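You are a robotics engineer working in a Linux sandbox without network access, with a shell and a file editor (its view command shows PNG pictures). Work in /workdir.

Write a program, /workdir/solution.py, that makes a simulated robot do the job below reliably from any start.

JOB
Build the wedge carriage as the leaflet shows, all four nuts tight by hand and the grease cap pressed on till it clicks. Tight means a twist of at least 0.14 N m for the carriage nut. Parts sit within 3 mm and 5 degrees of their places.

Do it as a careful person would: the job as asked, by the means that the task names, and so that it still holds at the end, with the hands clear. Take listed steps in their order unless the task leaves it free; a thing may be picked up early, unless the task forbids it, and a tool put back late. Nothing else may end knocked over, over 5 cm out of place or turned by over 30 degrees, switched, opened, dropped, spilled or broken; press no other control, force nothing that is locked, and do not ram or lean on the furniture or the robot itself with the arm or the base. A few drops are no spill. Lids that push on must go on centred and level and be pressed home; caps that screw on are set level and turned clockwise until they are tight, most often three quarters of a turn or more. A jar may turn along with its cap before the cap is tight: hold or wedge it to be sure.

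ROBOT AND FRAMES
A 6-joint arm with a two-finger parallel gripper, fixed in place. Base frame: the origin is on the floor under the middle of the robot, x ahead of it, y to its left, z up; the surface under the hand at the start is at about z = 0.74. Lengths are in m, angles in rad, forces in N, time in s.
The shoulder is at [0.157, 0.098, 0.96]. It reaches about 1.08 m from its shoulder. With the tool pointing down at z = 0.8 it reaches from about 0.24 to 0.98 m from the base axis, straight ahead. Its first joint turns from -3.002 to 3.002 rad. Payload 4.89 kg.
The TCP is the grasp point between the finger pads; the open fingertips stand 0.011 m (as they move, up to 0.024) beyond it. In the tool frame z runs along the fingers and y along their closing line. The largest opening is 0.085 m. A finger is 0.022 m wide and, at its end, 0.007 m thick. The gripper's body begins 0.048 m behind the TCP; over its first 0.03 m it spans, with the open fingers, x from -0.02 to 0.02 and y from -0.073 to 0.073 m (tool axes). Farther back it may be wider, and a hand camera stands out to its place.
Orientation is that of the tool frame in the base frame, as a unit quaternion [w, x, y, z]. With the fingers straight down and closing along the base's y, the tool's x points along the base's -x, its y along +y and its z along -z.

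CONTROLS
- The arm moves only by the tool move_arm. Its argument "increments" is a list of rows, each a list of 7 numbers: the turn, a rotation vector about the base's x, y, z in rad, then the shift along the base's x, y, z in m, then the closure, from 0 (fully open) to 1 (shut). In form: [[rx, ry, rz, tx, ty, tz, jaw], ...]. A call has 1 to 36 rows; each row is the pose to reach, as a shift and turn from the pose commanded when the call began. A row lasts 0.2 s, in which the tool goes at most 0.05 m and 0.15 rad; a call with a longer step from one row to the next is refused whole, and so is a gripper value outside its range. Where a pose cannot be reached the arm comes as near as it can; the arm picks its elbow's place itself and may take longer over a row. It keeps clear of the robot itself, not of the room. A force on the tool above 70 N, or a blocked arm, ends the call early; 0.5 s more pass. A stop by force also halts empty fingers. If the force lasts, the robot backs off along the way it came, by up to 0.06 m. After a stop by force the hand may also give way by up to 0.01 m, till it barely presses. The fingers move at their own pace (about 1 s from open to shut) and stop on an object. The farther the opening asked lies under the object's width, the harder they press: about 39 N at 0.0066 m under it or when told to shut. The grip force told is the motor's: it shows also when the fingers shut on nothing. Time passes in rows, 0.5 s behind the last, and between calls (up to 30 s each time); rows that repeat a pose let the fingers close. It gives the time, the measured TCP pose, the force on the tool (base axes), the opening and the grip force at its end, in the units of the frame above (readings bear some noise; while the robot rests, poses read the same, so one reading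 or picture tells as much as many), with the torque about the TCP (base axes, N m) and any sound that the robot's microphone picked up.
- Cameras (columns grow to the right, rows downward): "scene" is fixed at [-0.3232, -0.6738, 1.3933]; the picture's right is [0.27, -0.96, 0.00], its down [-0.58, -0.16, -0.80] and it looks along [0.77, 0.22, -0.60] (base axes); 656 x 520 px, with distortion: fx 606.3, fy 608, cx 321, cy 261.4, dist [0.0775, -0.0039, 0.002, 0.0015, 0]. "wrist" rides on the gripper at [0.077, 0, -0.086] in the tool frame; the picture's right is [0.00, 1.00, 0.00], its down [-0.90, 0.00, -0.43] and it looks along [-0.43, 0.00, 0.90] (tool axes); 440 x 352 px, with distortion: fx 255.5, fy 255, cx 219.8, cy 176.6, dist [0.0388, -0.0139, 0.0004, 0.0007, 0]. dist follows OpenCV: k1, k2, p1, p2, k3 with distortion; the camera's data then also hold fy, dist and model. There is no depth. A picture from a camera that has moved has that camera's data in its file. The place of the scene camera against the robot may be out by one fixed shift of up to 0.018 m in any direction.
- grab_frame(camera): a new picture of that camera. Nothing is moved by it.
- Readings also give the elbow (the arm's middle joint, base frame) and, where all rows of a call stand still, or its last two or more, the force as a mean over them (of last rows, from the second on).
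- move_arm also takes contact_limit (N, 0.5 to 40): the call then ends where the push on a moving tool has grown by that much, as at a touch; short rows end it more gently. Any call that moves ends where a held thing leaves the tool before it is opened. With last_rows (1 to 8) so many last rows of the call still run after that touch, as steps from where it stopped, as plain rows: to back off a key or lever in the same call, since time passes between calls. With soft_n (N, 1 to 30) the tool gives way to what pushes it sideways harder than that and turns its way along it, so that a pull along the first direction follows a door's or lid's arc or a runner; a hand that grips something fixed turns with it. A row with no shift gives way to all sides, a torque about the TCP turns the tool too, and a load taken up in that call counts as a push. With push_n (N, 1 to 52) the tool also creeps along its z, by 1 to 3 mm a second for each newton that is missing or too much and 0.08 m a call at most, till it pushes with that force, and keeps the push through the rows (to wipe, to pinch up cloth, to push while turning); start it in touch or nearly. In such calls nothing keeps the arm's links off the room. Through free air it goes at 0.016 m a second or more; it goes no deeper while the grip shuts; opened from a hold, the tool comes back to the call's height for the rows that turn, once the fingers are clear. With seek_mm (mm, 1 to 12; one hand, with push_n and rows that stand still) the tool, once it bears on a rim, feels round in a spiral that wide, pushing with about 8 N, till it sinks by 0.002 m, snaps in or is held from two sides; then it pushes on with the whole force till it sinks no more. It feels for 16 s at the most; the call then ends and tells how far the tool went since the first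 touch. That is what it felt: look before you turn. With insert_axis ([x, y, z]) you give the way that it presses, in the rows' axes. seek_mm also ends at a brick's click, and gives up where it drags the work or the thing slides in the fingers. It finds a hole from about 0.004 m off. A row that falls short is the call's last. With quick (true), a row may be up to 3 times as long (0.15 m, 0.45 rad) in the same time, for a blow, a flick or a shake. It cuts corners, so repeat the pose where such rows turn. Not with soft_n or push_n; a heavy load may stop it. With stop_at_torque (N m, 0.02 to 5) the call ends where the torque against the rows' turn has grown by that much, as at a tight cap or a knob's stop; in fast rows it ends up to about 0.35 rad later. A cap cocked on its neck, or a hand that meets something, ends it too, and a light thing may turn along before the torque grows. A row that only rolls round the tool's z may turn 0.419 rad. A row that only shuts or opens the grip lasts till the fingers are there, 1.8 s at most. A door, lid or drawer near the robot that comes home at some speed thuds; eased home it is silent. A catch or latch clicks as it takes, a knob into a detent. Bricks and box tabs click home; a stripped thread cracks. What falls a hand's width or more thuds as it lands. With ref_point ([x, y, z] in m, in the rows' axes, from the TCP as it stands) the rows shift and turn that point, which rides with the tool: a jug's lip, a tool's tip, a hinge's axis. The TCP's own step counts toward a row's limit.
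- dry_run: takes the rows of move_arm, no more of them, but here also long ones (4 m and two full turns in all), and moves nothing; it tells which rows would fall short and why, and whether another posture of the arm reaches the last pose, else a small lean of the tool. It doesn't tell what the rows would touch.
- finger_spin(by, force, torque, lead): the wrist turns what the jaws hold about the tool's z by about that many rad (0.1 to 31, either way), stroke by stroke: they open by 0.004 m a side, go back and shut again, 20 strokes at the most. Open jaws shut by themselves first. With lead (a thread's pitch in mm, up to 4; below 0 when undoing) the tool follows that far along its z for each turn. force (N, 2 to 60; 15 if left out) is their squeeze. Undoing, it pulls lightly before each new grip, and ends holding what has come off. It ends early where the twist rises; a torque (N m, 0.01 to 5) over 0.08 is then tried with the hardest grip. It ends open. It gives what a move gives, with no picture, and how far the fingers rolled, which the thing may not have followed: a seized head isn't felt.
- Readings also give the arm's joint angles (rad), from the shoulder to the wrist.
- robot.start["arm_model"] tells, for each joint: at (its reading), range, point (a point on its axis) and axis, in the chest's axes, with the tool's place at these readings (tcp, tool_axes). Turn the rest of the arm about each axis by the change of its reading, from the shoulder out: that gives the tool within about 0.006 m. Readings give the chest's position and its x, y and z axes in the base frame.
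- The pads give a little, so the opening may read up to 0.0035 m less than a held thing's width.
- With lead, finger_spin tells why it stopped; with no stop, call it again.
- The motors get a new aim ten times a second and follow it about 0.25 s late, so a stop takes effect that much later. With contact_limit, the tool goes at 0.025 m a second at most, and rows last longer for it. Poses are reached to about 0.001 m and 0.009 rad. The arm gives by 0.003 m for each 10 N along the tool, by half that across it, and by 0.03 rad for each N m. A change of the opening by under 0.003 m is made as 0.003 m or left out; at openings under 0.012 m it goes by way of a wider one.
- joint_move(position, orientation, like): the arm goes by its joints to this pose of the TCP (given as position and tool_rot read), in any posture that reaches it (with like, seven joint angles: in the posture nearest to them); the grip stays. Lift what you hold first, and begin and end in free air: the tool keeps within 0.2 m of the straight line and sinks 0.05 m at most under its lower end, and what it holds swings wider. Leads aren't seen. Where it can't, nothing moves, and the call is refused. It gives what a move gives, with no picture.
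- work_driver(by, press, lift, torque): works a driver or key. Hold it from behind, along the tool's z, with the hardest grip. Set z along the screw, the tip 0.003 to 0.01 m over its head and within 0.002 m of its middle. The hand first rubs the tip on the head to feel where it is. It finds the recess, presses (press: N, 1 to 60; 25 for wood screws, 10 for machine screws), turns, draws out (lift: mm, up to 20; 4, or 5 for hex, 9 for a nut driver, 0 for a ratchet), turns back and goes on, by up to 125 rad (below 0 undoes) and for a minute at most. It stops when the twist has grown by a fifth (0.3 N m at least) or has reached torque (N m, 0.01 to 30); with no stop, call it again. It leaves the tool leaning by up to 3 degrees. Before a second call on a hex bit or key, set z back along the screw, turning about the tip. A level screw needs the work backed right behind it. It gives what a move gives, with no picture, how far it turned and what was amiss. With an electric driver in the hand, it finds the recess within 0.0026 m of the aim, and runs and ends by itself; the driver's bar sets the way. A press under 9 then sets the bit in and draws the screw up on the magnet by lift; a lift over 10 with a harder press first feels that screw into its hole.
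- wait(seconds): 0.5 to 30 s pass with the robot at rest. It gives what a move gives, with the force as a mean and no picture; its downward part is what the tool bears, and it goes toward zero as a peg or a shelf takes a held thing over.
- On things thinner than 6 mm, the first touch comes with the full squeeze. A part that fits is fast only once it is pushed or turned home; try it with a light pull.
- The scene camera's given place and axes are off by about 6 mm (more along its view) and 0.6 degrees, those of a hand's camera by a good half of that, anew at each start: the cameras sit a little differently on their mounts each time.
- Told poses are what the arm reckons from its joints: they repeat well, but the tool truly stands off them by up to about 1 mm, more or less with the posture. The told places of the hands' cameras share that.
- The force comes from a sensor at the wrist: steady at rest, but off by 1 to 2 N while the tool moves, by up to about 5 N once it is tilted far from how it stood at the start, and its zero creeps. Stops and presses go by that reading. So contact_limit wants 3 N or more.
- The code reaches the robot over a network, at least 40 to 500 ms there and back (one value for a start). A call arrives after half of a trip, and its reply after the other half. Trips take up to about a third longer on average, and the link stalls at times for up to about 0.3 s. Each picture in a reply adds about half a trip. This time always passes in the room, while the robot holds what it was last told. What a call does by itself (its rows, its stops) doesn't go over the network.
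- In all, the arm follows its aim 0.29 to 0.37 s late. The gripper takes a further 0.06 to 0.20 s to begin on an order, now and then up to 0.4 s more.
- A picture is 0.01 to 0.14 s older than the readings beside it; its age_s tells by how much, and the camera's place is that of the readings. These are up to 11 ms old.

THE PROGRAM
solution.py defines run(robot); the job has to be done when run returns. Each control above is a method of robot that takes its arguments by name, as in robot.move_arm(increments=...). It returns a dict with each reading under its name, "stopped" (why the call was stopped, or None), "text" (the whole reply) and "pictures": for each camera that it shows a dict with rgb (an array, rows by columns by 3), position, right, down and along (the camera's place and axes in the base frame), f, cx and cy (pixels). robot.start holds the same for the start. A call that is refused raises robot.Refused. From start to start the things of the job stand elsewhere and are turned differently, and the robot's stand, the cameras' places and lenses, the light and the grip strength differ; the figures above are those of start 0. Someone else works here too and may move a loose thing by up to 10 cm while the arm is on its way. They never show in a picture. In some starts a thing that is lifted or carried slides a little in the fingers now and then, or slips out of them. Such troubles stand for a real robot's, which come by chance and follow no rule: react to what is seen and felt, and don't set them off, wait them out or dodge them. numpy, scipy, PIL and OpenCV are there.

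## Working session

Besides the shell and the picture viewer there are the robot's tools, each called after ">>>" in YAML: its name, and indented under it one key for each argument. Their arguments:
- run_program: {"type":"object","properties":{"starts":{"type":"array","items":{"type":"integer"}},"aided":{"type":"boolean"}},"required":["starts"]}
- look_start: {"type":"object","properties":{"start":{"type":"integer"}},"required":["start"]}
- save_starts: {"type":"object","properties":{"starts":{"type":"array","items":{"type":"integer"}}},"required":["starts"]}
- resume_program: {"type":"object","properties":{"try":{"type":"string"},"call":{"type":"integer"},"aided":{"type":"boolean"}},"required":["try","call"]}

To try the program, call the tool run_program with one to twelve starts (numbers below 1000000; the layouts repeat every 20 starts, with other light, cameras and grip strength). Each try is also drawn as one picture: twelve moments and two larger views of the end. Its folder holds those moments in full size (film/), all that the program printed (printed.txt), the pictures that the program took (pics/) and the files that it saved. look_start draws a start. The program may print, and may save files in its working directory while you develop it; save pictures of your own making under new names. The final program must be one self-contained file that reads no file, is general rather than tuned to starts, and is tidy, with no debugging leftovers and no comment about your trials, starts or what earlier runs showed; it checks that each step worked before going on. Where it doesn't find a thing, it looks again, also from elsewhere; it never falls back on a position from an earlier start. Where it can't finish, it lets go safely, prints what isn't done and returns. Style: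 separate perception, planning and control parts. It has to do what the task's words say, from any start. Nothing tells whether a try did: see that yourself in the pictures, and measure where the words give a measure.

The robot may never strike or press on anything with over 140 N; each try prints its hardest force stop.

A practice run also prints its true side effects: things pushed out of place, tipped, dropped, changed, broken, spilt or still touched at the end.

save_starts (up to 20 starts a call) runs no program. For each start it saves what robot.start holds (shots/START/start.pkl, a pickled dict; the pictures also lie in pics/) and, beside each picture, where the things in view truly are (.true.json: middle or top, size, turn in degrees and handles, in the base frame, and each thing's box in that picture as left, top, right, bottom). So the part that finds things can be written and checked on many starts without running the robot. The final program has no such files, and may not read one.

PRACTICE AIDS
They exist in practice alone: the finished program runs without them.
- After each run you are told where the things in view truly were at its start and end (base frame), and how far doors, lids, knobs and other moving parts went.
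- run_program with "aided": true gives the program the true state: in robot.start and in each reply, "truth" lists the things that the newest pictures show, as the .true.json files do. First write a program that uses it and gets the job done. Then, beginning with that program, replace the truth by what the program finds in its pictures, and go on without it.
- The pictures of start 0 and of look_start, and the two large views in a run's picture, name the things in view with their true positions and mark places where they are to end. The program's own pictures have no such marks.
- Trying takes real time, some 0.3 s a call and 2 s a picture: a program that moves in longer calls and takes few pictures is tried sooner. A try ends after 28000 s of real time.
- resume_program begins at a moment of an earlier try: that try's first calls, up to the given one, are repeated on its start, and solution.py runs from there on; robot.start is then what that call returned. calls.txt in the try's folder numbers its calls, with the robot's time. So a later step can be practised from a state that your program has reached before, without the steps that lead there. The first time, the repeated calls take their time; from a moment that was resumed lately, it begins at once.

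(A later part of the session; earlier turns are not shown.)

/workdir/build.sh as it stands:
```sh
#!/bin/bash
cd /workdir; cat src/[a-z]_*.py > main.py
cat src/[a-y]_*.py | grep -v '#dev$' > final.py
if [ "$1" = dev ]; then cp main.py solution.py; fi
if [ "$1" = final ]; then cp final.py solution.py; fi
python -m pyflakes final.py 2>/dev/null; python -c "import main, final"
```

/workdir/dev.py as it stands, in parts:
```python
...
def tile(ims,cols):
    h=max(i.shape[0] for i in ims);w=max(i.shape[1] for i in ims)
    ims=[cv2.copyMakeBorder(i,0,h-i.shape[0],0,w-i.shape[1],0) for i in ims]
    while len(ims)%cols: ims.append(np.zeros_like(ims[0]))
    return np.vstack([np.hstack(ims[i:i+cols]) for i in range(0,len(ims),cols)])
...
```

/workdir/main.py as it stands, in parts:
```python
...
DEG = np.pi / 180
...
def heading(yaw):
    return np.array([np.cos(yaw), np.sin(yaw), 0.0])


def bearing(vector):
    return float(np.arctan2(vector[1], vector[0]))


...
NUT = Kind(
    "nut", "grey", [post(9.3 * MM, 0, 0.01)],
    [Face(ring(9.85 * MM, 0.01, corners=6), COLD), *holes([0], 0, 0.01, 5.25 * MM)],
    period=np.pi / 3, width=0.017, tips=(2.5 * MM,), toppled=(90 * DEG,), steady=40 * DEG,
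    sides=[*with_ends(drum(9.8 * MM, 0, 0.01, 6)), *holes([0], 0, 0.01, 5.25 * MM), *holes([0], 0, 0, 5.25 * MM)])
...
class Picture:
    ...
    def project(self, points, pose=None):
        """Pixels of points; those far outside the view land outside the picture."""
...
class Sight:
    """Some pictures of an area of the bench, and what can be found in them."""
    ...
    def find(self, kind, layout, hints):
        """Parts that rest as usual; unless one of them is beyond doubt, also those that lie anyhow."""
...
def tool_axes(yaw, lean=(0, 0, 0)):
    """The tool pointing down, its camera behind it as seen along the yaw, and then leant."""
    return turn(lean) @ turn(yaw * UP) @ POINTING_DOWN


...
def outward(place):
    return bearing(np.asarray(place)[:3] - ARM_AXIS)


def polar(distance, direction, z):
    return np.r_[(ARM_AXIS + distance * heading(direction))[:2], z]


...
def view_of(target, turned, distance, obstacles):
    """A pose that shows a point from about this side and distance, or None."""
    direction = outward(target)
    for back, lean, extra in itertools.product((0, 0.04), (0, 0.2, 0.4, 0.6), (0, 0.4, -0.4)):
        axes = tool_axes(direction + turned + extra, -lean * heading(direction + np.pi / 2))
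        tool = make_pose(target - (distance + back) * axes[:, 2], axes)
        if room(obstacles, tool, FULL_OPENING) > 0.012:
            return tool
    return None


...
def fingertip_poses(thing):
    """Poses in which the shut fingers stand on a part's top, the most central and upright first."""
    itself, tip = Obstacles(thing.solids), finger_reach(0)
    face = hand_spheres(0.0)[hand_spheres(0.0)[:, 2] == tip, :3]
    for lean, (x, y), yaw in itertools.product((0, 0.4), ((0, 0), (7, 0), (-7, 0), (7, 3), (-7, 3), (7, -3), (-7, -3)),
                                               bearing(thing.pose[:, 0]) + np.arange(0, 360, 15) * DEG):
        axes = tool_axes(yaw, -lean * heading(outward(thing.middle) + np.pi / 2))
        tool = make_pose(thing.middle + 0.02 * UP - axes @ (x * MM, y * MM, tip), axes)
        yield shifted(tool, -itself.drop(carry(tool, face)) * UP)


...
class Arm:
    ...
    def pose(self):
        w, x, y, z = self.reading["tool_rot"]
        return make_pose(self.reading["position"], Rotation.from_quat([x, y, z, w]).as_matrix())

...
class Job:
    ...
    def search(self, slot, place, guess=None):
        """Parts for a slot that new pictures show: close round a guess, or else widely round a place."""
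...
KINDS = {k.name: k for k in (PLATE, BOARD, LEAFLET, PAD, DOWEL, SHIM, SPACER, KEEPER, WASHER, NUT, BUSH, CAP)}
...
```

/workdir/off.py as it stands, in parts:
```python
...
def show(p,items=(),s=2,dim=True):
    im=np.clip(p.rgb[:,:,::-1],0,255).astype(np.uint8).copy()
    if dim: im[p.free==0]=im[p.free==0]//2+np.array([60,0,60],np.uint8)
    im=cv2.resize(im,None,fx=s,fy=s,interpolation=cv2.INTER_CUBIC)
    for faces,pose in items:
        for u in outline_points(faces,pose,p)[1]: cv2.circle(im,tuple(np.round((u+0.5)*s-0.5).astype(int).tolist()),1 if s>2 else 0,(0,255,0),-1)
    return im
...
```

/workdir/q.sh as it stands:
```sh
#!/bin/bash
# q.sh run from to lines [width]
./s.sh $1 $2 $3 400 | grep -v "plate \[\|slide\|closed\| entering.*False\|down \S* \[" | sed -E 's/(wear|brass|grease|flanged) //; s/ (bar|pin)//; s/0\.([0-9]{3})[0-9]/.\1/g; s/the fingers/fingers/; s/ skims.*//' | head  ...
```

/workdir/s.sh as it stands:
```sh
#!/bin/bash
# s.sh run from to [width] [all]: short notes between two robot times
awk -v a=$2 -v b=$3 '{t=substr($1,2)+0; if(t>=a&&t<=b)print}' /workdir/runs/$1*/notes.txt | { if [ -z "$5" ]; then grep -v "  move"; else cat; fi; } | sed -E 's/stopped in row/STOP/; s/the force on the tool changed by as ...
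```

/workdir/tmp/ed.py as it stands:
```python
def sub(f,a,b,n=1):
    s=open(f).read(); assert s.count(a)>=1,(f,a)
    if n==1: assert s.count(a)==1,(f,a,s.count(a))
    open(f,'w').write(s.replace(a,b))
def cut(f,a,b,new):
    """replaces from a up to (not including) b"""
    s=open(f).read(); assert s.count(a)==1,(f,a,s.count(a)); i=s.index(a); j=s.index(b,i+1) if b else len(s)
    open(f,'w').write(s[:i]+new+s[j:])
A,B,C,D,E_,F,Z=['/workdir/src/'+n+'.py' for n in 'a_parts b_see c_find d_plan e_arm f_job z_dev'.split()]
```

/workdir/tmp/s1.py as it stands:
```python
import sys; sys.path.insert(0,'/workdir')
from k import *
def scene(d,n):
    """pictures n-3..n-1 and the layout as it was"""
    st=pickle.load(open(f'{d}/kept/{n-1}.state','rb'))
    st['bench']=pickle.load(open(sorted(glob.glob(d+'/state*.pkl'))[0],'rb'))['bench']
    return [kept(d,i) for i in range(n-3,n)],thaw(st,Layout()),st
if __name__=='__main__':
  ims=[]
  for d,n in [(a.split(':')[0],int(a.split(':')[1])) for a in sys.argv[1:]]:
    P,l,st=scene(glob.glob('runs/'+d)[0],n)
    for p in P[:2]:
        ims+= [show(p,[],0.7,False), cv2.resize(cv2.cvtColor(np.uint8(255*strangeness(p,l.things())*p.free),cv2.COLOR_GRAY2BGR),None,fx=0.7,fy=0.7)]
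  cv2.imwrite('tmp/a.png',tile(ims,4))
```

>>> run_program:
  starts: [317,301,323,0]

```text
start 317: the program ran to its end; ended at 14 s after 105 calls; force stops 0; side effects: none; picture: runs/027_start317/film.png
truly, at the start (base frame, m): carriage plate middle [0.416, -0.472, 0.769], turned -131.0 degrees; wear pad middle [0.621, -0.244, 0.746], turned -39.0 degrees; dowel pin middle [0.347, -0.346, 0.754], turned -177.0 degrees; brass shim middle [0.214, -0.66, 0.763], turned -45.0 degrees; spacer bar middle [0.472, -0.241, 0.749], turned -152.0 degrees; keeper bar middle [0.696, -0.349, 0.745], turned 61.0 degrees; thick washer middle [0.197, -0.524, 0.764], turned -135.0 degrees; thick washer middle [0.158, -0.564, 0.764], turned -135.0 degrees; wear pad middle [0.702, -0.099, 0.746], turned 55.0 degrees; dowel pin middle [0.249, -0.757, 0.754], turned 146.0 degrees; brass shim middle [0.252, -0.698, 0.763], turned -45.0 degrees; spacer bar middle [0.522, -0.169, 0.749], turned -137.0 degrees; keeper bar middle [0.562, -0.04, 0.745], turned 144.0 degrees; thick washer middle [0.118, -0.603, 0.764], turned -135.0 degrees; thick washer middle [0.078, -0.643, 0.764], turned -135.0 degrees; flanged bush middle [0.117, -0.687, 0.765], turned 152.0 degrees
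truly, at the end (base frame, m): carriage plate middle [0.416, -0.472, 0.769], turned -131.0 degrees; wear pad middle [0.621, -0.244, 0.746], turned -39.0 degrees; dowel pin middle [0.347, -0.346, 0.754], turned -177.0 degrees; brass shim middle [0.214, -0.66, 0.763], turned -45.0 degrees; spacer bar middle [0.472, -0.241, 0.749], turned -152.0 degrees; keeper bar middle [0.696, -0.349, 0.745], turned 61.0 degrees; thick washer middle [0.197, -0.524, 0.764], turned -135.0 degrees; thick washer middle [0.158, -0.564, 0.764], turned -135.0 degrees; wear pad middle [0.702, -0.099, 0.746], turned 55.0 degrees; dowel pin middle [0.249, -0.757, 0.754], turned 146.0 degrees; brass shim middle [0.252, -0.698, 0.763], turned -45.0 degrees; spacer bar middle [0.522, -0.169, 0.749], turned -137.0 degrees; keeper bar middle [0.562, -0.04, 0.745], turned 144.0 degrees; thick washer middle [0.118, -0.603, 0.764], turned -135.0 degrees; thick washer middle [0.078, -0.643, 0.764], turned -135.0 degrees; flanged bush middle [0.117, -0.687, 0.765], turned 152.0 degrees
0.755 0.45:-1.898 0.52:-1.895 0.6:-1.947 0.68:-2.013 0.76:-2.167
0.83 0.45:-1.997 0.52:-1.906 0.6:-1.903 0.68:-1.964 0.76:-2.058
0.95 0.45:-1.953 0.52:-1.993 0.6:-1.898 0.68:-1.926 0.76:-1.992

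start 301: the program ran to its end; ended at 22 s after 105 calls; force stops 0; side effects: none; picture: runs/027_start301/film.png
truly, at the start (base frame, m): carriage plate middle [0.365, -0.47, 0.769], turned -130.0 degrees; wear pad middle [0.603, -0.35, 0.746], turned -43.0 degrees; dowel pin middle [0.369, -0.805, 0.754], turned 155.0 degrees; brass shim middle [0.258, -0.744, 0.763], turned -40.0 degrees; spacer bar middle [0.471, -0.297, 0.749], turned -147.0 degrees; keeper bar middle [0.756, -0.117, 0.745], turned -172.0 degrees; thick washer middle [0.229, -0.61, 0.764], turned -130.0 degrees; thick washer middle [0.193, -0.653, 0.764], turned -130.0 degrees; wear pad middle [0.626, -0.456, 0.746], turned 75.0 degrees; dowel pin middle [0.054, -0.82, 0.754], turned -93.0 degrees; brass shim middle [0.299, -0.779, 0.763], turned -40.0 degrees; spacer bar middle [0.494, -0.211, 0.749], turned 30.0 degrees; keeper bar middle [0.592, -0.163, 0.745], turned 15.0 degrees; thick washer middle [0.157, -0.696, 0.764], turned -130.0 degrees; thick washer middle [0.121, -0.738, 0.764], turned -130.0 degrees; flanged bush middle [0.095, -0.6, 0.751], turned -4.0 degrees
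truly, at the end (base frame, m): carriage plate middle [0.365, -0.47, 0.769], turned -130.0 degrees; wear pad middle [0.603, -0.35, 0.746], turned -43.0 degrees; dowel pin middle [0.369, -0.805, 0.754], turned 155.0 degrees; brass shim middle [0.258, -0.744, 0.763], turned -40.0 degrees; spacer bar middle [0.471, -0.297, 0.749], turned -147.0 degrees; keeper bar middle [0.756, -0.117, 0.745], turned -172.0 degrees; thick washer middle [0.229, -0.61, 0.764], turned -130.0 degrees; thick washer middle [0.193, -0.653, 0.764], turned -130.0 degrees; wear pad middle [0.626, -0.456, 0.746], turned 75.0 degrees; dowel pin middle [0.054, -0.82, 0.754], turned -93.0 degrees; brass shim middle [0.299, -0.779, 0.763], turned -40.0 degrees; spacer bar middle [0.494, -0.211, 0.749], turned 30.0 degrees; keeper bar middle [0.592, -0.163, 0.745], turned 15.0 degrees; thick washer middle [0.157, -0.696, 0.764], turned -130.0 degrees; thick washer middle [0.121, -0.738, 0.764], turned -130.0 degrees; flanged bush middle [0.095, -0.6, 0.751], turned -4.0 degrees
0.755 0.45:-1.898 0.52:-1.895 0.6:-1.942 0.68:-2.008 0.76:-2.080
0.83 0.45:-1.997 0.52:-1.906 0.6:-1.898 0.68:-1.964 0.76:-2.036
0.95 0.45:-1.958 0.52:-1.993 0.6:-1.898 0.68:-1.926 0.76:-1.992

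start 323: the program ran to its end; ended at 20 s after 105 calls; force stops 0; side effects: none; picture: runs/027_start323/film.png
truly, at the start (base frame, m): carriage plate middle [0.476, -0.34, 0.769], turned 46.0 degrees; wear pad middle [0.835, -0.157, 0.746], turned 54.0 degrees; dowel pin middle [0.187, -0.686, 0.754], turned -27.0 degrees; brass shim middle [0.307, -0.582, 0.763], turned -42.0 degrees; spacer bar middle [0.341, -0.195, 0.749], turned 145.0 degrees; keeper bar middle [0.618, -0.017, 0.745], turned -133.0 degrees; thick washer middle [0.283, -0.447, 0.764], turned -132.0 degrees; thick washer middle [0.245, -0.489, 0.764], turned -132.0 degrees; wear pad middle [0.666, -0.154, 0.746], turned -30.0 degrees; dowel pin middle [0.115, -0.614, 0.754], turned -132.0 degrees; brass shim middle [0.347, -0.618, 0.763], turned -42.0 degrees; spacer bar middle [0.722, 0.04, 0.749], turned -75.0 degrees; keeper bar middle [0.546, -0.082, 0.745], turned -111.0 degrees; thick washer middle [0.208, -0.531, 0.764], turned -132.0 degrees; thick washer middle [0.171, -0.573, 0.764], turned -132.0 degrees; flanged bush middle [0.134, -0.394, 0.751], turned 10.0 degrees
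truly, at the end (base frame, m): carriage plate middle [0.476, -0.34, 0.769], turned 46.0 degrees; wear pad middle [0.835, -0.157, 0.746], turned 54.0 degrees; dowel pin middle [0.187, -0.686, 0.754], turned -27.0 degrees; brass shim middle [0.307, -0.582, 0.763], turned -42.0 degrees; spacer bar middle [0.341, -0.195, 0.749], turned 145.0 degrees; keeper bar middle [0.618, -0.017, 0.745], turned -133.0 degrees; thick washer middle [0.283, -0.447, 0.764], turned -132.0 degrees; thick washer middle [0.245, -0.489, 0.764], turned -132.0 degrees; wear pad middle [0.666, -0.154, 0.746], turned -30.0 degrees; dowel pin middle [0.115, -0.614, 0.754], turned -132.0 degrees; brass shim middle [0.347, -0.618, 0.763], turned -42.0 degrees; spacer bar middle [0.722, 0.04, 0.749], turned -75.0 degrees; keeper bar middle [0.546, -0.082, 0.745], turned -111.0 degrees; thick washer middle [0.208, -0.531, 0.764], turned -132.0 degrees; thick washer middle [0.171, -0.573, 0.764], turned -132.0 degrees; flanged bush middle [0.134, -0.394, 0.751], turned 10.0 degrees
0.755 0.45:-1.898 0.52:-1.895 0.6:-1.947 0.68:-2.013 0.76:-2.162
0.83 0.45:-1.997 0.52:-1.906 0.6:-1.903 0.68:-1.964 0.76:-2.063
0.95 0.45:-1.958 0.52:-1.999 0.6:-1.898 0.68:-1.926 0.76:-1.992

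start 0: the program ran to its end; ended at 16 s after 105 calls; force stops 0; side effects: none; picture: runs/027_start0/film.png
truly, at the start (base frame, m): carriage plate middle [0.486, -0.4, 0.769], turned -134.0 degrees; wear pad middle [0.686, -0.463, 0.746], turned -77.0 degrees; dowel pin middle [0.456, -0.226, 0.754], turned -49.0 degrees; brass shim middle [0.32, -0.695, 0.763], turned -45.0 degrees; spacer bar middle [0.65, -0.301, 0.749], turned -136.0 degrees; keeper bar middle [0.652, -0.187, 0.745], turned -156.0 degrees; thick washer middle [0.303, -0.559, 0.764], turned -135.0 degrees; thick washer middle [0.264, -0.599, 0.764], turned -135.0 degrees; wear pad middle [0.905, -0.262, 0.746], turned -145.0 degrees; dowel pin middle [0.16, -0.749, 0.754], turned 44.0 degrees; brass shim middle [0.359, -0.733, 0.763], turned -45.0 degrees; spacer bar middle [0.793, -0.292, 0.749], turned 27.0 degrees; keeper bar middle [0.783, -0.094, 0.745], turned 37.0 degrees; thick washer middle [0.224, -0.639, 0.764], turned -135.0 degrees; thick washer middle [0.185, -0.678, 0.764], turned -135.0 degrees; flanged bush middle [0.352, -0.824, 0.751], turned 110.0 degrees
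truly, at the end (base frame, m): carriage plate middle [0.486, -0.4, 0.769], turned -134.0 degrees; wear pad middle [0.686, -0.463, 0.746], turned -77.0 degrees; dowel pin middle [0.456, -0.226, 0.754], turned -49.0 degrees; brass shim middle [0.32, -0.695, 0.763], turned -45.0 degrees; spacer bar middle [0.65, -0.301, 0.749], turned -136.0 degrees; keeper bar middle [0.652, -0.187, 0.745], turned -156.0 degrees; thick washer middle [0.303, -0.559, 0.764], turned -135.0 degrees; thick washer middle [0.264, -0.599, 0.764], turned -135.0 degrees; wear pad middle [0.905, -0.262, 0.746], turned -145.0 degrees; dowel pin middle [0.16, -0.749, 0.754], turned 44.0 degrees; brass shim middle [0.359, -0.733, 0.763], turned -45.0 degrees; spacer bar middle [0.793, -0.292, 0.749], turned 27.0 degrees; keeper bar middle [0.783, -0.094, 0.745], turned 37.0 degrees; thick washer middle [0.224, -0.639, 0.764], turned -135.0 degrees; thick washer middle [0.185, -0.678, 0.764], turned -135.0 degrees; flanged bush middle [0.352, -0.824, 0.751], turned 110.0 degrees
0.755 0.45:-1.898 0.52:-1.895 0.6:-1.947 0.68:-2.013 0.76:-2.178
0.83 0.45:-1.997 0.52:-1.906 0.6:-1.903 0.68:-1.964 0.76:-2.063
0.95 0.45:-1.958 0.52:-1.999 0.6:-1.898 0.68:-1.926 0.76:-1.998
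```

```bash
cd /workdir && cp -r src src_v4 && cd tmp && python - <<'E'
from ed import *
sub(D,'''def polar(distance''','''def leans_at(place, sizes):
    """No lean, and then those that bring the wrist nearer to the arm's axis or farther from the robot's body."""
    return [np.zeros(3)] + [size * heading(outward(place) - way * DEG) for size in sizes for way in (90, 180, 135)]


def polar(distance''')
sub(D,'''    direction = outward(target)
    for back, lean, extra in itertools.product((0, 0.04), (0, 0.2, 0.4, 0.6), (0, 0.4, -0.4)):
        axes = tool_axes(direction + turned + extra, -lean * heading(direction + np.pi / 2))
''','''    for back, lean, extra in itertools.product((0, 0.04), leans_at(target, (0.2, 0.4, 0.6)), (0, 0.4, -0.4)):
        axes = tool_axes(outward(target) + turned + extra, lean)
''')
sub(D,'''    for lean, (x, y), yaw in itertools.product((0, 0.4), ((0, 0), (7, 0), (-7, 0), (7, 3), (-7, 3), (7, -3), (-7, -3)),
                                               bearing(thing.pose[:, 0]) + np.arange(0, 360, 15) * DEG):
        axes = tool_axes(yaw, -lean * heading(outward(thing.middle) + np.pi / 2))
''','''    offsets = (0, 0), (7, 0), (-7, 0), (7, 3), (-7, 3), (7, -3), (-7, -3)
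    yaws = bearing(thing.pose[:, 0]) + np.arange(0, 360, 15) * DEG
    for lean, (x, y), yaw in itertools.product(leans_at(thing.middle, (0.4,)), offsets, yaws):
        axes = tool_axes(yaw, lean)
''')
E
cd ..; ./q.sh 026_start346 2397 2900 40 220
```

```text
[2397s p259] touch True -0.3 [ 0.4 -0.6 1.9]
[2397s p259] SLOT 16 nut real 3673 cpu 220
[2412s p262] search nut 0.06 0.64@90(.132,-.610,.748) TRUE 
[2412s p262] rearrange nut regrasp w19 open24 lean15 roll-15 mid[-7. 0. 21.] -> lean55 roll0 tilt35 low-4.0 at[ 0.095 -0.575]
[2432s p262] reached [ 0.4 -0.3 0.1 -1.3 2.2 0.1] [-0.4 -0.6 1.2]
[2447s p262] set down [ 0.4 0.3 4.1 -2.9 0.8 2.4] [ 0.4 -1.3 0.2] 2.00@35(.094,-.560,.748)
[2466s p265] search nut 0.06 0.88@0(.094,-.562,.745) TRUE 
[2476s p265] reached [-0.1 0.1 0.3 -1.2 -4.3 -0.4] [-0.2 -0.3 1.5]
[2478s p266] picked nut w .017 at [-0.13 0.12 22.1 ] fit [-0.5 0.3 -0.1 -0. 0. 4.2] 0.84 64 shift 1.0
[2488s p267] entering [0. 0.] True 8.6 inside 5.8000000000000025 [-0.1 -0.7 1.6]
[2554s p267] spin None 19.024 w .027 z .821 
[2618s p267] spin None 15.708 w 0.026 z .818 
[2643s p267] spin the twist at the wrist rose to the torque asked for 1.798 w 0.026 z .818 
[2656s p267] touch True -0.2 [-0.2 -1.3 1.8]
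[2656s p267] SLOT 17 nut real 4375 cpu 229
[2728s p290] bush 0.70(0.298,-0.387,0.751) L0.17(0.129,-0.674,0.770)
[2728s p290] nut L0.61(0.347,-0.330,0.748)
[2728s p290] cap 0.95(0.131,-0.676,0.760) L0.45(0.288,-0.376,0.747) L0.33(0.610,-0.772,0.747)
[2749s p293] search nut 0.06 0.72@90(.348,-.332,.748) TRUE 
[2749s p293] rearrange nut regrasp w20 open34 lean10 roll0 mid[ 4. -0. 19.] -> lean45 roll0 tilt145 low-0.0 at[ 0.367 -0.309]
[2765s p293] reached [ 0.3 -0.1 -0. 3.2 -2.8 4. ] [-0.1 -0.6 1.8]
[2768s p293] SETBACK the nut isn't between fingers as it should be 
[2782s p296] search nut 0.06 0.55@90(.348,-.332,.748) TRUE 
[2799s p299] search nut 0.19 0.75@75(.348,-.332,.749) 0.50@88(.159,-.443,.751) 0.41@90(.324,-.543,.748) TRUE 
[2815s p302] search nut 0.06 0.68@90(.348,-.333,.748) TRUE 
[2815s p302] rearrange nut regrasp w20 open34 lean0 roll0 mid[-4. 0. 19.] -> lean55 roll0 tilt35 low0.0 at[ 0.374 -0.31 ]
[2836s p302] reached [ 0.3 -0.7 0.2 1.9 0.7 -1.5] [ 0.2 -0.7 1.2]
[2839s p302] SETBACK the nut isn't between fingers as it should be 
[2852s p305] search nut 0.06 0.69@90(.349,-.333,.748) TRUE 
[2852s p305] rearrange nut dragging None
[2852s p305] rearrange nut regrasp w20 open34 lean30 roll0 mid[-4. 0. 19.] -> lean25 roll0 tilt145 low2.3 at[ 0.361 -0.308]
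[2872s p305] reached [ 0. 0.1 0.1 -0.9 -0.2 2.6] [1. 0.1 1.7]
[2876s p305] SETBACK the nut isn't between fingers as it should be 
[2890s p308] search nut 0.06 0.69@90(.349,-.334,.748) TRUE 
[2890s p308] rearrange nut regrasp w20 open34 lean30 roll-0 mid[-4. -0. 19.] -> lean25 roll0 tilt35 low2.3 at[ 0.361 -0.308]
```

```bash
cd /workdir && cat tmp/c1.py; cat k.py | head -50; ./s.sh 026_start346 2749 2790 200 all | head -20; grep -c . runs/026_start346/notes.txt
```

```text
from s1 import *
ims=[]
for a in sys.argv[1:]:
    d,n,x,y,z=a.split(':'); P,l,st=scene(glob.glob('runs/'+d)[0],int(n))
    for p in P:
        s=5; im=show(p,[],s,False); u=(p.project([[float(x),float(y),float(z)]])[0]*s).astype(int)
        im=im[u[1]-100:u[1]+100,u[0]-100:u[0]+100].copy(); cv2.putText(im,n,(3,14),0,0.5,(0,255,255),1); ims.append(im)
cv2.imwrite('tmp/a.png',tile(ims,6))
"""k.py runDir i,j,k [scale] [cols] [crop x0,y0,x1,y1] -> tmp/a.png"""
import sys
from off import *
def kept(d,i):
    shot,tool,mount,width=pickle.load(open(f'{d}/kept/{i}.pkl','rb')); return Picture(shot,tool,mount,width)
if __name__=='__main__':
    d=sys.argv[1]; idx=[int(i) for i in sys.argv[2].split(',')]
    s=float(sys.argv[3]) if len(sys.argv)>3 else 1; cols=int(sys.argv[4]) if len(sys.argv)>4 else 3
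    ims=[]
    for i in idx:
        im=show(kept(d,i),[],s,dim=len(sys.argv)>6)
        if len(sys.argv)>5:
            x0,y0,x1,y1=[int(int(v)*s) for v in sys.argv[5].split(',')]; im=im[y0:y1,x0:x1].copy()
        cv2.putText(im,str(i),(5,20),0,0.7,(0,255,255),2); ims.append(im)
    cv2.imwrite('tmp/a.png',tile(ims,cols))
[2749s p292] move 13 {} None F [-0.1 -0.5 1.1] w 0.0853 off [ 0. -0.1 0. 3.4 2.1 1.2] 
[2749s p293] search nut 0.06 0.72@90(0.3480,-0.3324,0.7485) TRUE 
[2749s p293] rearrange nut regrasp w20 open34 lean10 roll0 mid[ 4. -0. 19.] -> lean45 roll0 tilt145 low-0.0 at[ 0.367 -0.309]
[2758s p293] move 9 {} None F [0. 0. 1.2] w 0.0335 off [-0. 0.3 -0.1 1.2 -3.3 3.1] 
[2760s p293] move 1 {} None F [0.5 0.1 1.3] w 0.0335 off [-0. 0.1 -0.1 0.2 -0.4 2.2] 
[2762s p293] move 10 {'contact_limit': 6} None F [-0.1 -0.3 1.7] w 0.0335 off [-0. 0.2 -0.6 0.6 -1.4 3.2] 
[2765s p293] move 8 {'contact_limit': 6} None F [-0.1 -0.6 1.8] w 0.0335 off [ 0.3 -0.1 -0. 3.2 -2.8 4. ] 
[2765s p293] reached [ 0.3 -0.1 -0. 3.2 -2.8 4. ] [-0.1 -0.6 1.8] skims False opening 0.033629909152447277
[2767s p293] move 1 {} None F [ 0.6 -0.4 1.5] w 0.0127 off [ 0.2 -0.1 -0. 0.2 -0.2 -6.2] 
[2767s p293] closed 0.0127 of 0.019629909152447274
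[2768s p293] move 1 {} None F [ 0.4 -0.3 1.4] w 0.0335 off [ 0.2 -0.1 -0. 0.2 -0.2 -6.2] 
[2768s p293] SETBACK the nut isn't between the fingers as it should be 
[2770s p293] move 5 {} None F [ 0.5 -0.3 0.4] w 0.0335 off [ 0.1 -0.1 0.3 0.2 -0.2 -6.2] 
[2774s p293] move 9 {} None F [ 0. -0.3 1.4] w 0.0853 off [-0.2 0.9 -0.1 0. 0. -2.4] 
[2778s p294] move 13 {} None F [-0.2 -0.4 1.2] w 0.0853 off [ 0.1 0. 0.3 1.8 -0.8 3. ] 
[2782s p295] move 13 {} None F [ 0. -0.7 1.3] w 0.0853 off [ 0.4 -0.4 0.4 -1.6 -2.3 -3.6] 
[2782s p296] search nut 0.06 0.55@90(0.3482,-0.3325,0.7485) TRUE 
1823
```

```bash
cd /workdir && ./build.sh; cat > tmp/n1.py <<'E'
from s1 import *
d=glob.glob('runs/'+sys.argv[1])[0]; n=int(sys.argv[2]); place=np.array([float(v) for v in sys.argv[3].split(',')])
kind=KINDS[sys.argv[4]] if len(sys.argv)>4 else NUT
P,l,st=scene(d,n)
F=Sight(P,place,0.055,0.0007).find(kind,l,[])
for t in F[:3]: print(round(t.worth,2),t.middle,t.tilt/DEG,bearing(t.pose[:,2])/DEG)
ims=[]
for things in ([],F[:1]):
  for p in P:
    s=6; im=show(p,things,s,False); u=(p.project([place])[0]*s).astype(int)
    ims.append(im[u[1]-150:u[1]+150,u[0]-150:u[0]+150].copy())
cv2.imwrite('tmp/a.png',tile(ims,3))
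E
python tmp/n1.py 026_start346 293 0.348,-0.332,0.748
```

```text
0.74 [ 0.348  -0.3324  0.7485] 89.99999999999999 38.48451080702617
0.24 [ 0.3215 -0.3101  0.7475] 86.44422369997066 -38.24748081755282
0.22 [ 0.3283 -0.2864  0.7486] 74.72227168001605 -44.92158108046599Traceback (most recent call last):
  File "/workdir/tmp/n1.py", line 10, in <module>
    s=6; im=show(p,things,s,False); u=(p.project([place])[0]*s).astype(int)
            ~~~~^^^^^^^^^^^^^^^^^^
  File "/workdir/off.py", line 17, in show
    for faces,pose in items:
        ^^^^^^^^^^
TypeError: cannot unpack non-iterable Thing object
```

View /workdir/tmp/a.png

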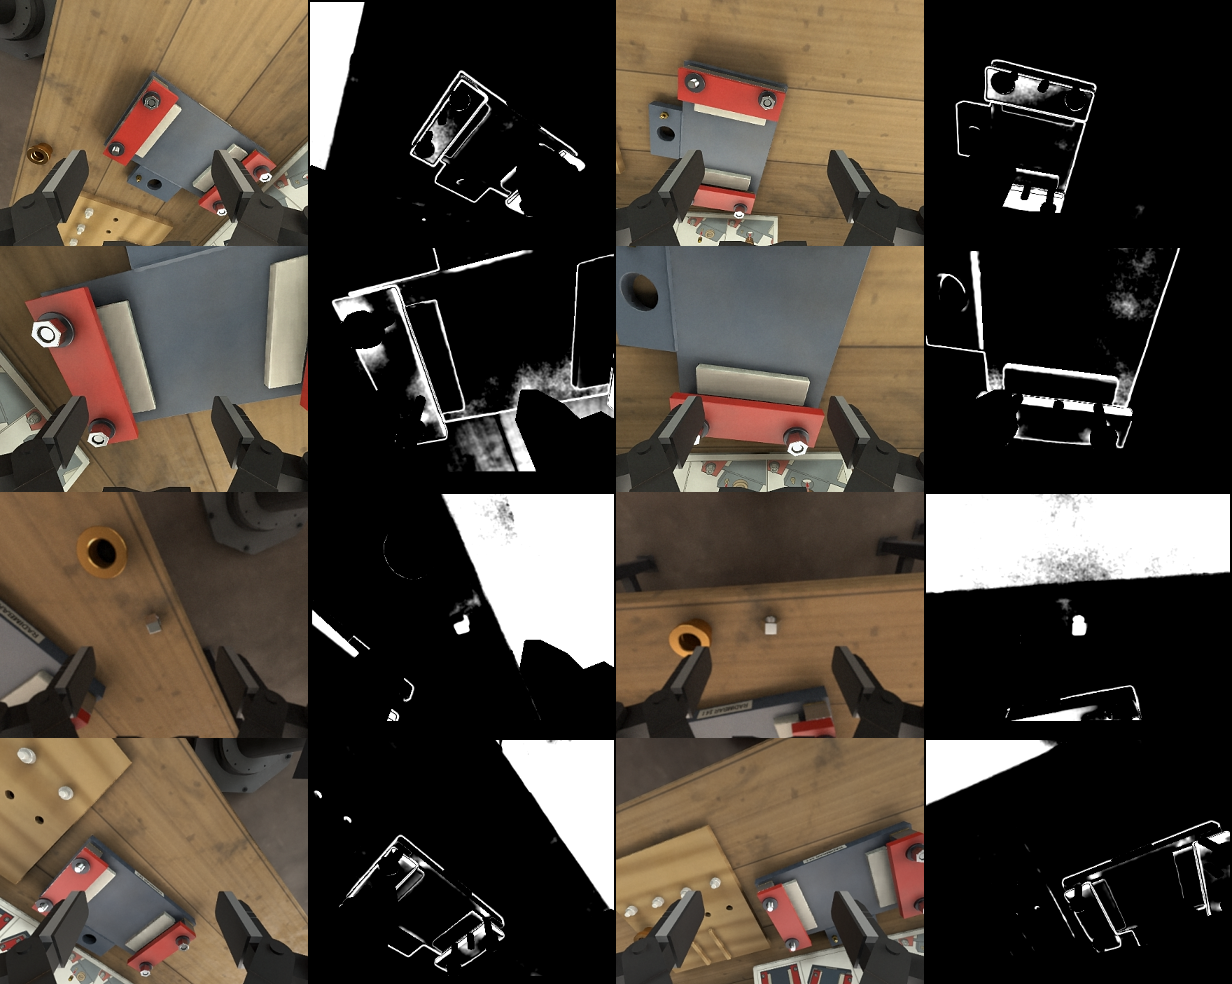

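```bash
cd /workdir && sed -i 's/for things in (\[\],F\[:1\])/for things in ([],[(t.faces,t.pose) for t in F[:1]])/' tmp/n1.py && python tmp/n1.py 026_start346 293 0.348,-0.332,0.748
```

```text
0.74 [ 0.348  -0.3324  0.7485] 89.99999999999999 38.48451080702617
0.24 [ 0.3215 -0.3101  0.7475] 86.44422369997066 -38.24748081755282
0.22 [ 0.3283 -0.2864  0.7486] 74.72227168001605 -44.92158108046599
```

View /workdir/tmp/a.png

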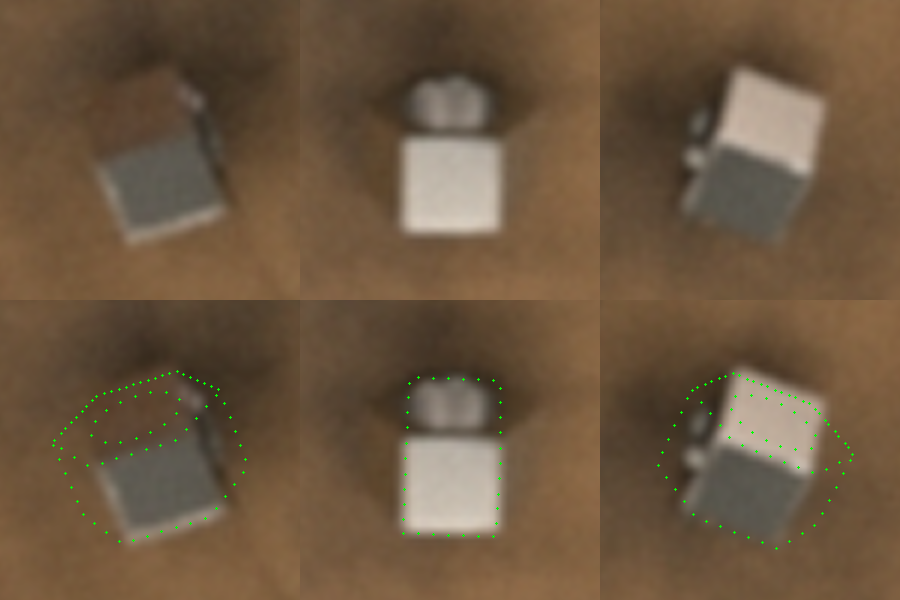

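```bash
cd /workdir && python - <<'E'
import glob,re
for f in sorted(glob.glob('runs/0[12]*/notes.txt')):
    L=[l for l in open(f) if '  move' not in l]
    for i,l in enumerate(L):
        if 'rearrange nut regrasp' in l and 'None' not in l:
            s=[x for x in L[max(i-3,0):i] if 'search nut' in x]
            c=[x for x in L[i+1:i+4] if 'closed' in x]
            if s and '@90' in s[-1].split('(')[0]:
                m=re.search(r'p(\d+)\]',s[-1]).group(1)
                print(f.split('/')[1],m,s[-1].split('0.06')[1].split()[0],l.split('regrasp')[1][:22],c[0].split('closed')[1][:8].strip() if c else None)
E
```

```text
024_start333 393 0.82@90(0.5827,-0.3521,0.7640)  w20 open34 lean2 roll 0.0195
026_start335 249 0.75@90(0.4582,-0.6095,0.7485)  w20 open28 lean10 rol 0.0216
026_start337 251 0.76@90(0.2336,-0.4096,0.7485)  w20 open34 lean10 rol 0.0197
026_start339 287 0.79@90(0.3089,-0.6401,0.7485)  w20 open28 lean10 rol 0.0196
026_start339 308 0.77@90(0.3216,-0.5758,0.7485)  w20 open34 lean10 rol 0.0196
026_start346 213 0.69@90(0.3477,-0.3307,0.7485)  w20 open34 lean10 rol 0.0125
026_start346 262 0.64@90(0.1322,-0.6106,0.7485)  w19 open24 lean15 rol 0.0177
026_start346 293 0.72@90(0.3480,-0.3324,0.7485)  w20 open34 lean10 rol 0.0127
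026_start346 302 0.68@90(0.3488,-0.3334,0.7485)  w20 open34 lean0 roll 0.0125
026_start346 305 0.69@90(0.3492,-0.3333,0.7485)  w20 open34 lean30 rol 0.0127
026_start346 308 0.69@90(0.3497,-0.3340,0.7485)  w20 open34 lean30 rol 0.0127
026_start346 317 0.71@90(0.3494,-0.3344,0.7485)  w20 open34 lean50 rol 0.0125
026_start346 358 0.74@90(0.3498,-0.3349,0.7485)  w20 open34 lean60 rol 0.0133
026_start346 484 0.74@90(0.3494,-0.3339,0.7485)  w20 open34 lean10 rol 0.0125
```

```bash
cd /workdir && sed -n 1,330p src/b_see.py
```

```text
# ======================================================================================
# Perception
# ======================================================================================

def finger_reach(opening):
    """How far the fingertips stand beyond the TCP at this opening."""
    link = 57 * MM
    return 24.3 * MM - link + np.sqrt(link ** 2 - (opening / 2 - 5.3 * MM) ** 2)


def finger_hulls(opening):
    """Convex pieces, in the tool's frame, that hold the fingers and their links."""
    tip, half = finger_reach(opening), opening / 2
    pieces = [[(12, half - 0.6 * MM, tip + MM), (12, half + 9 * MM, tip + MM),
               (14, half + 17 * MM, tip - 16 * MM), (14, half + 20 * MM, tip - 40 * MM),
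               (12, half - 0.6 * MM, tip - 40 * MM)],
              [(20, half - 2 * MM, tip - 42 * MM), (20, half + 26 * MM, tip - 30 * MM),
               (20, 78 * MM, -45 * MM), (20, 78 * MM, -70 * MM), (20, min(half, 22 * MM) - 2 * MM, -70 * MM)]]
    hulls = [np.array([(sign * x * MM, side * y, z) for x, y, z in piece for sign in (-1, 1)])
             for piece in pieces for side in (-1, 1)]
    return hulls + [block(0.04, 0.06, -0.05, -0.06)]


class Picture:
    """A picture of the wrist camera, with the camera's pose and the pixels' tones."""

    def __init__(self, shot, tool, mount, opening):
        self.rgb = shot["rgb"].astype(np.float32)
        self.focal = np.array([shot["f"], shot.get("fy", shot["f"])])
        self.middle = np.array([shot["cx"], shot["cy"]])
        self.dist = np.array(shot.get("dist", np.zeros(5)), float)
        self.tool = tool
        self.pose = tool @ mount
        self.free = np.zeros(self.rgb.shape[:2], np.uint8)
        self.free[3:-3, 3:-3] = 1
        self.free = self.without([carry(tool, hull) for hull in finger_hulls(opening)]).free
        self.tone = self._tones(opening)
        self.relief = np.full(self.free.shape, -1, np.float32)      # the height of the known thing at each pixel

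    @property
    def place(self):
        return self.pose[:3, 3]

    def _tones(self, opening):
        """Tones against the wood's, which is told from the floor's by the fingers' grey."""
        logs = np.log(cv2.GaussianBlur(self.rgb, (0, 0), 0.7) + 4)
        tone = np.dstack([logs[..., 0] - logs[..., 2], logs[..., 0] - logs[..., 1], logs.mean(2)])
        pads = [(0.011, side * (opening / 2 + 3 * MM), finger_reach(opening) - back)
                for side in (-1, 1) for back in np.linspace(0.008, 0.032, 12)]
        grey = np.median(sample(tone, self.project(carry(self.tool, pads))), axis=0)
        seen = tone[::3, ::3][self.free[::3, ::3] > 0]
        over = seen - grey
        woody = seen[(abs(over[:, 0] - 0.5) < 0.19) & (abs(over[:, 1] - 0.2) < 0.11) & (over[:, 2] > -0.7)]
        if len(woody) < 0.03 * len(seen):
            return tone - (grey + (0.47, 0.18, 0.27)).astype(np.float32)
        return tone - np.median(woody, axis=0)

    def project(self, points, pose=None):
        """Pixels of points; those far outside the view land outside the picture."""
        pose = self.pose if pose is None else pose
        local = (np.asarray(points) - pose[:3, 3]) @ pose[:3, :3]
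        depth = np.maximum(local[..., 2], np.hypot(local[..., 0], local[..., 1]) / 1.6 + 1e-9)
        x, y = local[..., 0] / depth, local[..., 1] / depth
        k1, k2, p1, p2, k3 = self.dist
        r2 = x * x + y * y
        gain = 1 + r2 * (k1 + r2 * (k2 + r2 * k3))
        return np.stack([x * gain + 2 * p1 * x * y + p2 * (r2 + 2 * x * x),
                         y * gain + p1 * (r2 + 2 * y * y) + 2 * p2 * x * y], -1) * self.focal + self.middle

    def shows(self, pixels):
        return sample(self.free, pixels, cv2.INTER_NEAREST) > 0

    def covered(self, hulls, margin=2):
        """The pixels that these convex pieces cover."""
        mask = np.zeros_like(self.free)
        for hull in hulls:
            outline = cv2.convexHull(np.round(self.project(hull)).astype(np.int32))
            cv2.fillConvexPoly(mask, outline, 1)
            cv2.polylines(mask, [outline], True, 1, max(2 * margin, 1))
        return mask > 0

    def without(self, hulls):
        """The same picture with what lies behind these convex pieces left out."""
        other = copy.copy(self)
        other.free = self.free * ~self.covered(hulls)
        return other

    def among(self, things):
        """The same picture, knowing that these things hide what is lower down."""
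        other = copy.copy(self)
        other.relief = self.relief.copy()
        layers = [low + share * (high - low) for thing in things if thing.kind is not LEAFLET for solid in thing.solids
                  for low, high in [np.split(solid.corners, 2)] for share in np.linspace(0, 1, 6)]
        for layer in sorted(layers, key=lambda layer: layer[:, 2].min()):
            outline = cv2.convexHull(np.round(self.project(layer)).astype(np.int32))
            cv2.fillConvexPoly(other.relief, outline, layer[:, 2].min())
        return other

    def from_tool(self):
        """The same picture with the tool's frame as the world: for what the hand holds."""
        other = copy.copy(self)
        other.pose, other.tool = inverse(self.tool) @ self.pose, np.eye(4)
        return other


def sample(image, pixels, how=cv2.INTER_LINEAR):
    """The image's values at pixels given as an array of shape (n, 2) or (n, m, 2)."""
    grid = np.asarray(pixels, np.float32)
    values = cv2.remap(image, grid if grid.ndim == 3 else grid[None], None, how)
    return values if grid.ndim == 3 else values[0]


# ---- fitting a part's edges -----------------------------------------------------------

def outline_points(faces, pose, picture, spacing=2.5):
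    """Points along the edges that show: (in the part's frame, pixels, outward normals, face)."""
    outlines = []
    for face in faces:
        pixels = picture.project(carry(pose, face.corners)).astype(np.float32)
        order = cv2.convexHull(pixels, returnPoints=False).ravel()
        outlines.append((face.corners[order], pixels[order]))
    eye = carry(inverse(pose), picture.place)
    found = [(np.zeros((0, 3)), np.zeros((0, 2)), np.zeros((0, 2)), np.zeros(0, int))]
    for index, (face, (corners, pixels)) in enumerate(zip(faces, outlines)):
        if face.mark and (eye[2] - corners[0, 2]) * (1 if corners[0, 2] > 0 else -1) < 0:
            continue
        steps = np.roll(pixels, -1, 0) - pixels
        lengths = np.linalg.norm(steps, axis=1) + 1e-6
        ends = np.cumsum(lengths)
        count = int(np.clip(ends[-1] / spacing, 12, 260))
        along = (np.arange(count) + 0.5) * ends[-1] / count
        side = np.searchsorted(ends, along)
        share = 1 - (ends[side] - along) / lengths[side]
        points = corners[side] + share[:, None] * (np.roll(corners, -1, 0) - corners)[side]
        at = picture.project(carry(pose, points))
        normals = steps[side][:, ::-1] * (1, -1) / lengths[side, None]
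        keep = np.ones(count, bool)
        for other, (_, cover) in zip(faces, outlines):
            if other is not face and not other.mark and not face.mark:
                keep &= [cv2.pointPolygonTest(cover, tuple(p), True) < -1 for p in at.tolist()]
        found.append((points[keep], at[keep], normals[keep], np.full(keep.sum(), index)))
    return [np.concatenate(column) for column in zip(*found)]


@dataclass
class Edges:
    """Where a picture has edges near a part's outline."""
    points: np.ndarray
    pixels: np.ndarray
    normals: np.ndarray
    face: np.ndarray
    tried: np.ndarray       # the face of each point that was in view
    total: int

    def errors(self, picture, pose, camera=None):
        return ((picture.project(carry(pose, self.points), camera) - self.pixels) * self.normals).sum(1)


def find_edges(faces, pose, picture, reach):
    """For each outline point, the clearest edge of the right kind within reach pixels of it."""
    points, pixels, normals, face = outline_points(faces, pose, picture)
    total = len(points)
    inside = []
    if total:
        hidden = sample(picture.relief, pixels, cv2.INTER_NEAREST) > carry(pose, points)[:, 2] + 4 * MM
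        inside = picture.shows(pixels - normals) & picture.shows(pixels + normals) & ~hidden
    points, pixels, normals, face = points[inside], pixels[inside], normals[inside], face[inside]
    if not len(points):
        return Edges(points, pixels, normals, face, face, total)
    offsets = np.arange(-reach - 1.5, reach + 1.51, 0.25)
    line = pixels[:, None] + offsets[None, :, None] * normals[:, None]
    sideways = normals[:, None, ::-1] * (1, -1)
    colour = sum(sample(picture.rgb, line + k * sideways, cv2.INTER_CUBIC) for k in (-1, 0, 1)) / 3
    tone = sum(sample(picture.tone, line + k * sideways) for k in (-0.7, 0.7)) / 2
    strength = np.linalg.norm(colour[:, 8:-2] - colour[:, 2:-8], axis=2)
    cues = np.array([f.cue for f in faces])[face]
    suits = (((tone[:, :-10] - tone[:, 10:]) * cues[:, None]).sum(2) > 0.06) | ~cues.any(1)[:, None]
    offsets = offsets[5:-5]
    before, here, after = strength[:, :-2], strength[:, 1:-1], strength[:, 2:]
    peaks = (here >= before) & (here > after) & (here > 6) & suits[:, 1:-1]
    worth = peaks * here * np.exp(-0.5 * (offsets[1:-1] / reach) ** 2)
    best, rows = worth.argmax(1), np.arange(len(points))
    a, b, c = before[rows, best], here[rows, best], after[rows, best]
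    offset = offsets[1:-1][best] + 0.125 * (a - c) / np.minimum(a - 2 * b + c, -1e-6)
    hit = worth[rows, best] > 0
    return Edges(points[hit], (pixels + offset[:, None] * normals)[hit], normals[hit], face[hit], face, total)


def nudged(pose, change, pivot=(0, 0, 0)):
    """A pose shifted by change[:3] and turned by change[3:] about a point of its own."""
    centre = carry(pose, pivot)
    axes = turn(change[3:])
    return make_pose(centre + change[:3] + axes @ (pose[:3, 3] - centre), axes @ pose[:3, :3])


def robust_solve(errors, count, softness):
    """Gauss-Newton over unknowns scaled to their expected size; far-off errors count little."""
    x = np.zeros(count)
    for _ in range(4):
        now = errors(x)
        slope = np.column_stack([(errors(x + 1e-3 * step) - now) / 1e-3 for step in np.eye(count)])
        weight = 1 / (1 + (now / softness) ** 2)
        x -= np.linalg.solve(slope.T @ (slope * weight[:, None]) + np.eye(count), slope.T @ (weight * now) + x)
    return x


@dataclass
class Fit:
    pose: np.ndarray
    match: float        # the share of the outline in view that lies on edges
    worst: float        # the same for the face that does worst
    seen: float         # the share of the outline that is in view
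    points: int         # how many points of it are

    @property
    def worth(self):
        return (0.7 * self.match + 0.3 * self.worst) * min(1.0, 0.4 + self.seen, 0.5 + self.points / 70)


def fit_shape(faces, pose, pictures, spread, reaches=(6, 3, 1.5, 1.5)):
    """Moves a pose till the outline lies on the edges; spread says how free its six axes are."""
    if not pictures:
        return Fit(pose, 0.0, 0.0, 0.0, 0)
    spread = np.asarray(spread, float)
    free = np.diag(spread)[:, spread > 0]
    pivot = faces[0].corners.mean(0)
    start, change = pose, np.zeros(free.shape[1])
    for reach in reaches:
        edges = [find_edges(faces, pose, picture, reach) for picture in pictures]

        def errors(x):
            tried = nudged(start, free @ (change + x), pivot)
            return np.concatenate([e.errors(p, tried) for e, p in zip(edges, pictures)] + [change + x])

        change = change + robust_solve(errors, len(change), max(0.35, reach / 4))
        pose = nudged(start, free @ change, pivot)
    good = np.concatenate([e.face[abs(e.errors(p, pose)) < 0.9] for e, p in zip(edges, pictures)])
    tried = np.concatenate([e.tried for e in edges])
    shares = [np.sum(good == k) / np.sum(tried == k) for k in set(tried) if np.sum(tried == k) >= 8]
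    return Fit(pose, len(good) / max(len(tried), 1), min(shares, default=0.0),
               len(tried) / max(sum(e.total for e in edges), 1), len(tried))


def fit_mount(plate, pictures):
    """The camera's true pose on the hand, and the plate's, from pictures of the plate."""
    mount = inverse(pictures[0].tool) @ pictures[0].pose
    spread = np.array([0.01, 0.01, 0.004, 0, 0, 0.05, 0.01, 0.01, 0.01, 0.02, 0.02, 0.02])
    for reach in (8, 5, 3, 1.5, 1.5):
        edges = [find_edges(PLATE.faces, plate, picture, reach) for picture in pictures]

        def errors(x):
            there, camera = nudged(plate, (x * spread)[:6]), nudged(mount, (x * spread)[6:])
            return np.concatenate([e.errors(p, there, p.tool @ camera) for e, p in zip(edges, pictures)])

        change = robust_solve(errors, 12, max(0.35, reach / 3)) * spread
        plate, mount = nudged(plate, change[:6]), nudged(mount, change[6:])
        for picture in pictures:
            picture.pose = picture.tool @ mount
    good = sum(np.sum(abs(e.errors(p, plate)) < 0.9) for e, p in zip(edges, pictures))
    return mount, plate, good / sum(len(e.tried) for e in edges)


# ---- maps of the bench ----------------------------------------------------------------

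def ramp(value, low, high):
    return np.clip((value - low) / (high - low), 0, 1)


def colours(tone):
    """How much each pixel is of each colour, from 0 to 1."""
    warmth, redness, lightness = tone[..., 0], tone[..., 1], tone[..., 2]
    lit = ramp(lightness, -1.5, -1.0)
    red = ramp(redness, 0.25, 0.45)
    return {"blue": ramp(-warmth, 0.5, 0.62),
            "grey": ramp(-warmth, 0.14, 0.34) * lit,
            "white": ramp(-warmth, 0.2, 0.34) * ramp(lightness, 0.1, 0.4),
            "red": red,
            "gold": ramp(warmth, 0.16, 0.36) * (1 - red) * lit,
            "wood": ramp(-abs(warmth), -0.22, -0.13) * (1 - red) * lit,
            "lit": lit}


class TopView:
    """Pictures laid over each other on one level, so that what lies on that level is sharp."""

    def __init__(self, pictures, centre, half, z, cell):
        self.z, self.cell = z, cell
        self.corner, self.size = np.asarray(centre[:2]) - half, int(2 * half / cell)
        total = {name: np.zeros((self.size, self.size), np.float32) for name in colours(np.zeros(3))}
        weights = np.zeros((self.size, self.size), np.float32)
        for picture in pictures:
            reach = 1.5 * (picture.place[2] - z)
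            low, high = (np.clip((picture.place[:2] + side * reach - self.corner) / cell, 0, self.size).astype(int)
                         for side in SIDES)
            if (high - low).min() < 2:
                continue
            area = np.s_[low[1]:high[1], low[0]:high[0]]
            points = self.place_of(*np.mgrid[area])
            pixels, distance = picture.project(points), np.linalg.norm(points - picture.place, axis=2)
            weight = picture.shows(pixels) * (0.3 / distance) ** 4
            weights[area] += weight
            for name, value in colours(sample(picture.tone, pixels)).items():
                total[name][area] += weight * value
        self.maps = {name: np.float16(value / (weights + 1e-12)) for name, value in total.items()}

    def place_of(self, row, column):
        return np.stack([self.corner[0] + column * self.cell, self.corner[1] + row * self.cell, self.z + 0.0 * row], -1)

    def places(self, every=1):
        return self.place_of(*np.mgrid[:self.size:every, :self.size:every])

    def outline(self):
        """That of the bench, as far as it shows."""
        labels, _ = ndimage.label(ndimage.binary_opening(self.maps["wood"] > 0.5, iterations=3))
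        cells = np.argwhere(labels == np.bincount(labels[labels > 0]).argmax())
        return cv2.convexHull(np.float32(self.place_of(*cells.T)[:, :2]))

    def inland(self, place):
        """How far a place lies within the bench's edges."""
        return cv2.pointPolygonTest(self.outline, tuple(place[:2].tolist()), True)

    def footprint(self, hulls, yaw):
        """For a square of cells about their origin, how far each is from these convex pieces."""
        half = int((max(np.hypot(*h[:, :2].T).max() for h in hulls) + 0.014) / self.cell) + 1
        outside = np.ones((2 * half + 1, 2 * half + 1), np.uint8)
        for hull in hulls:
            cells = carry(flat_pose(0, 0, 0, yaw), hull)[:, :2] / self.cell + half
```

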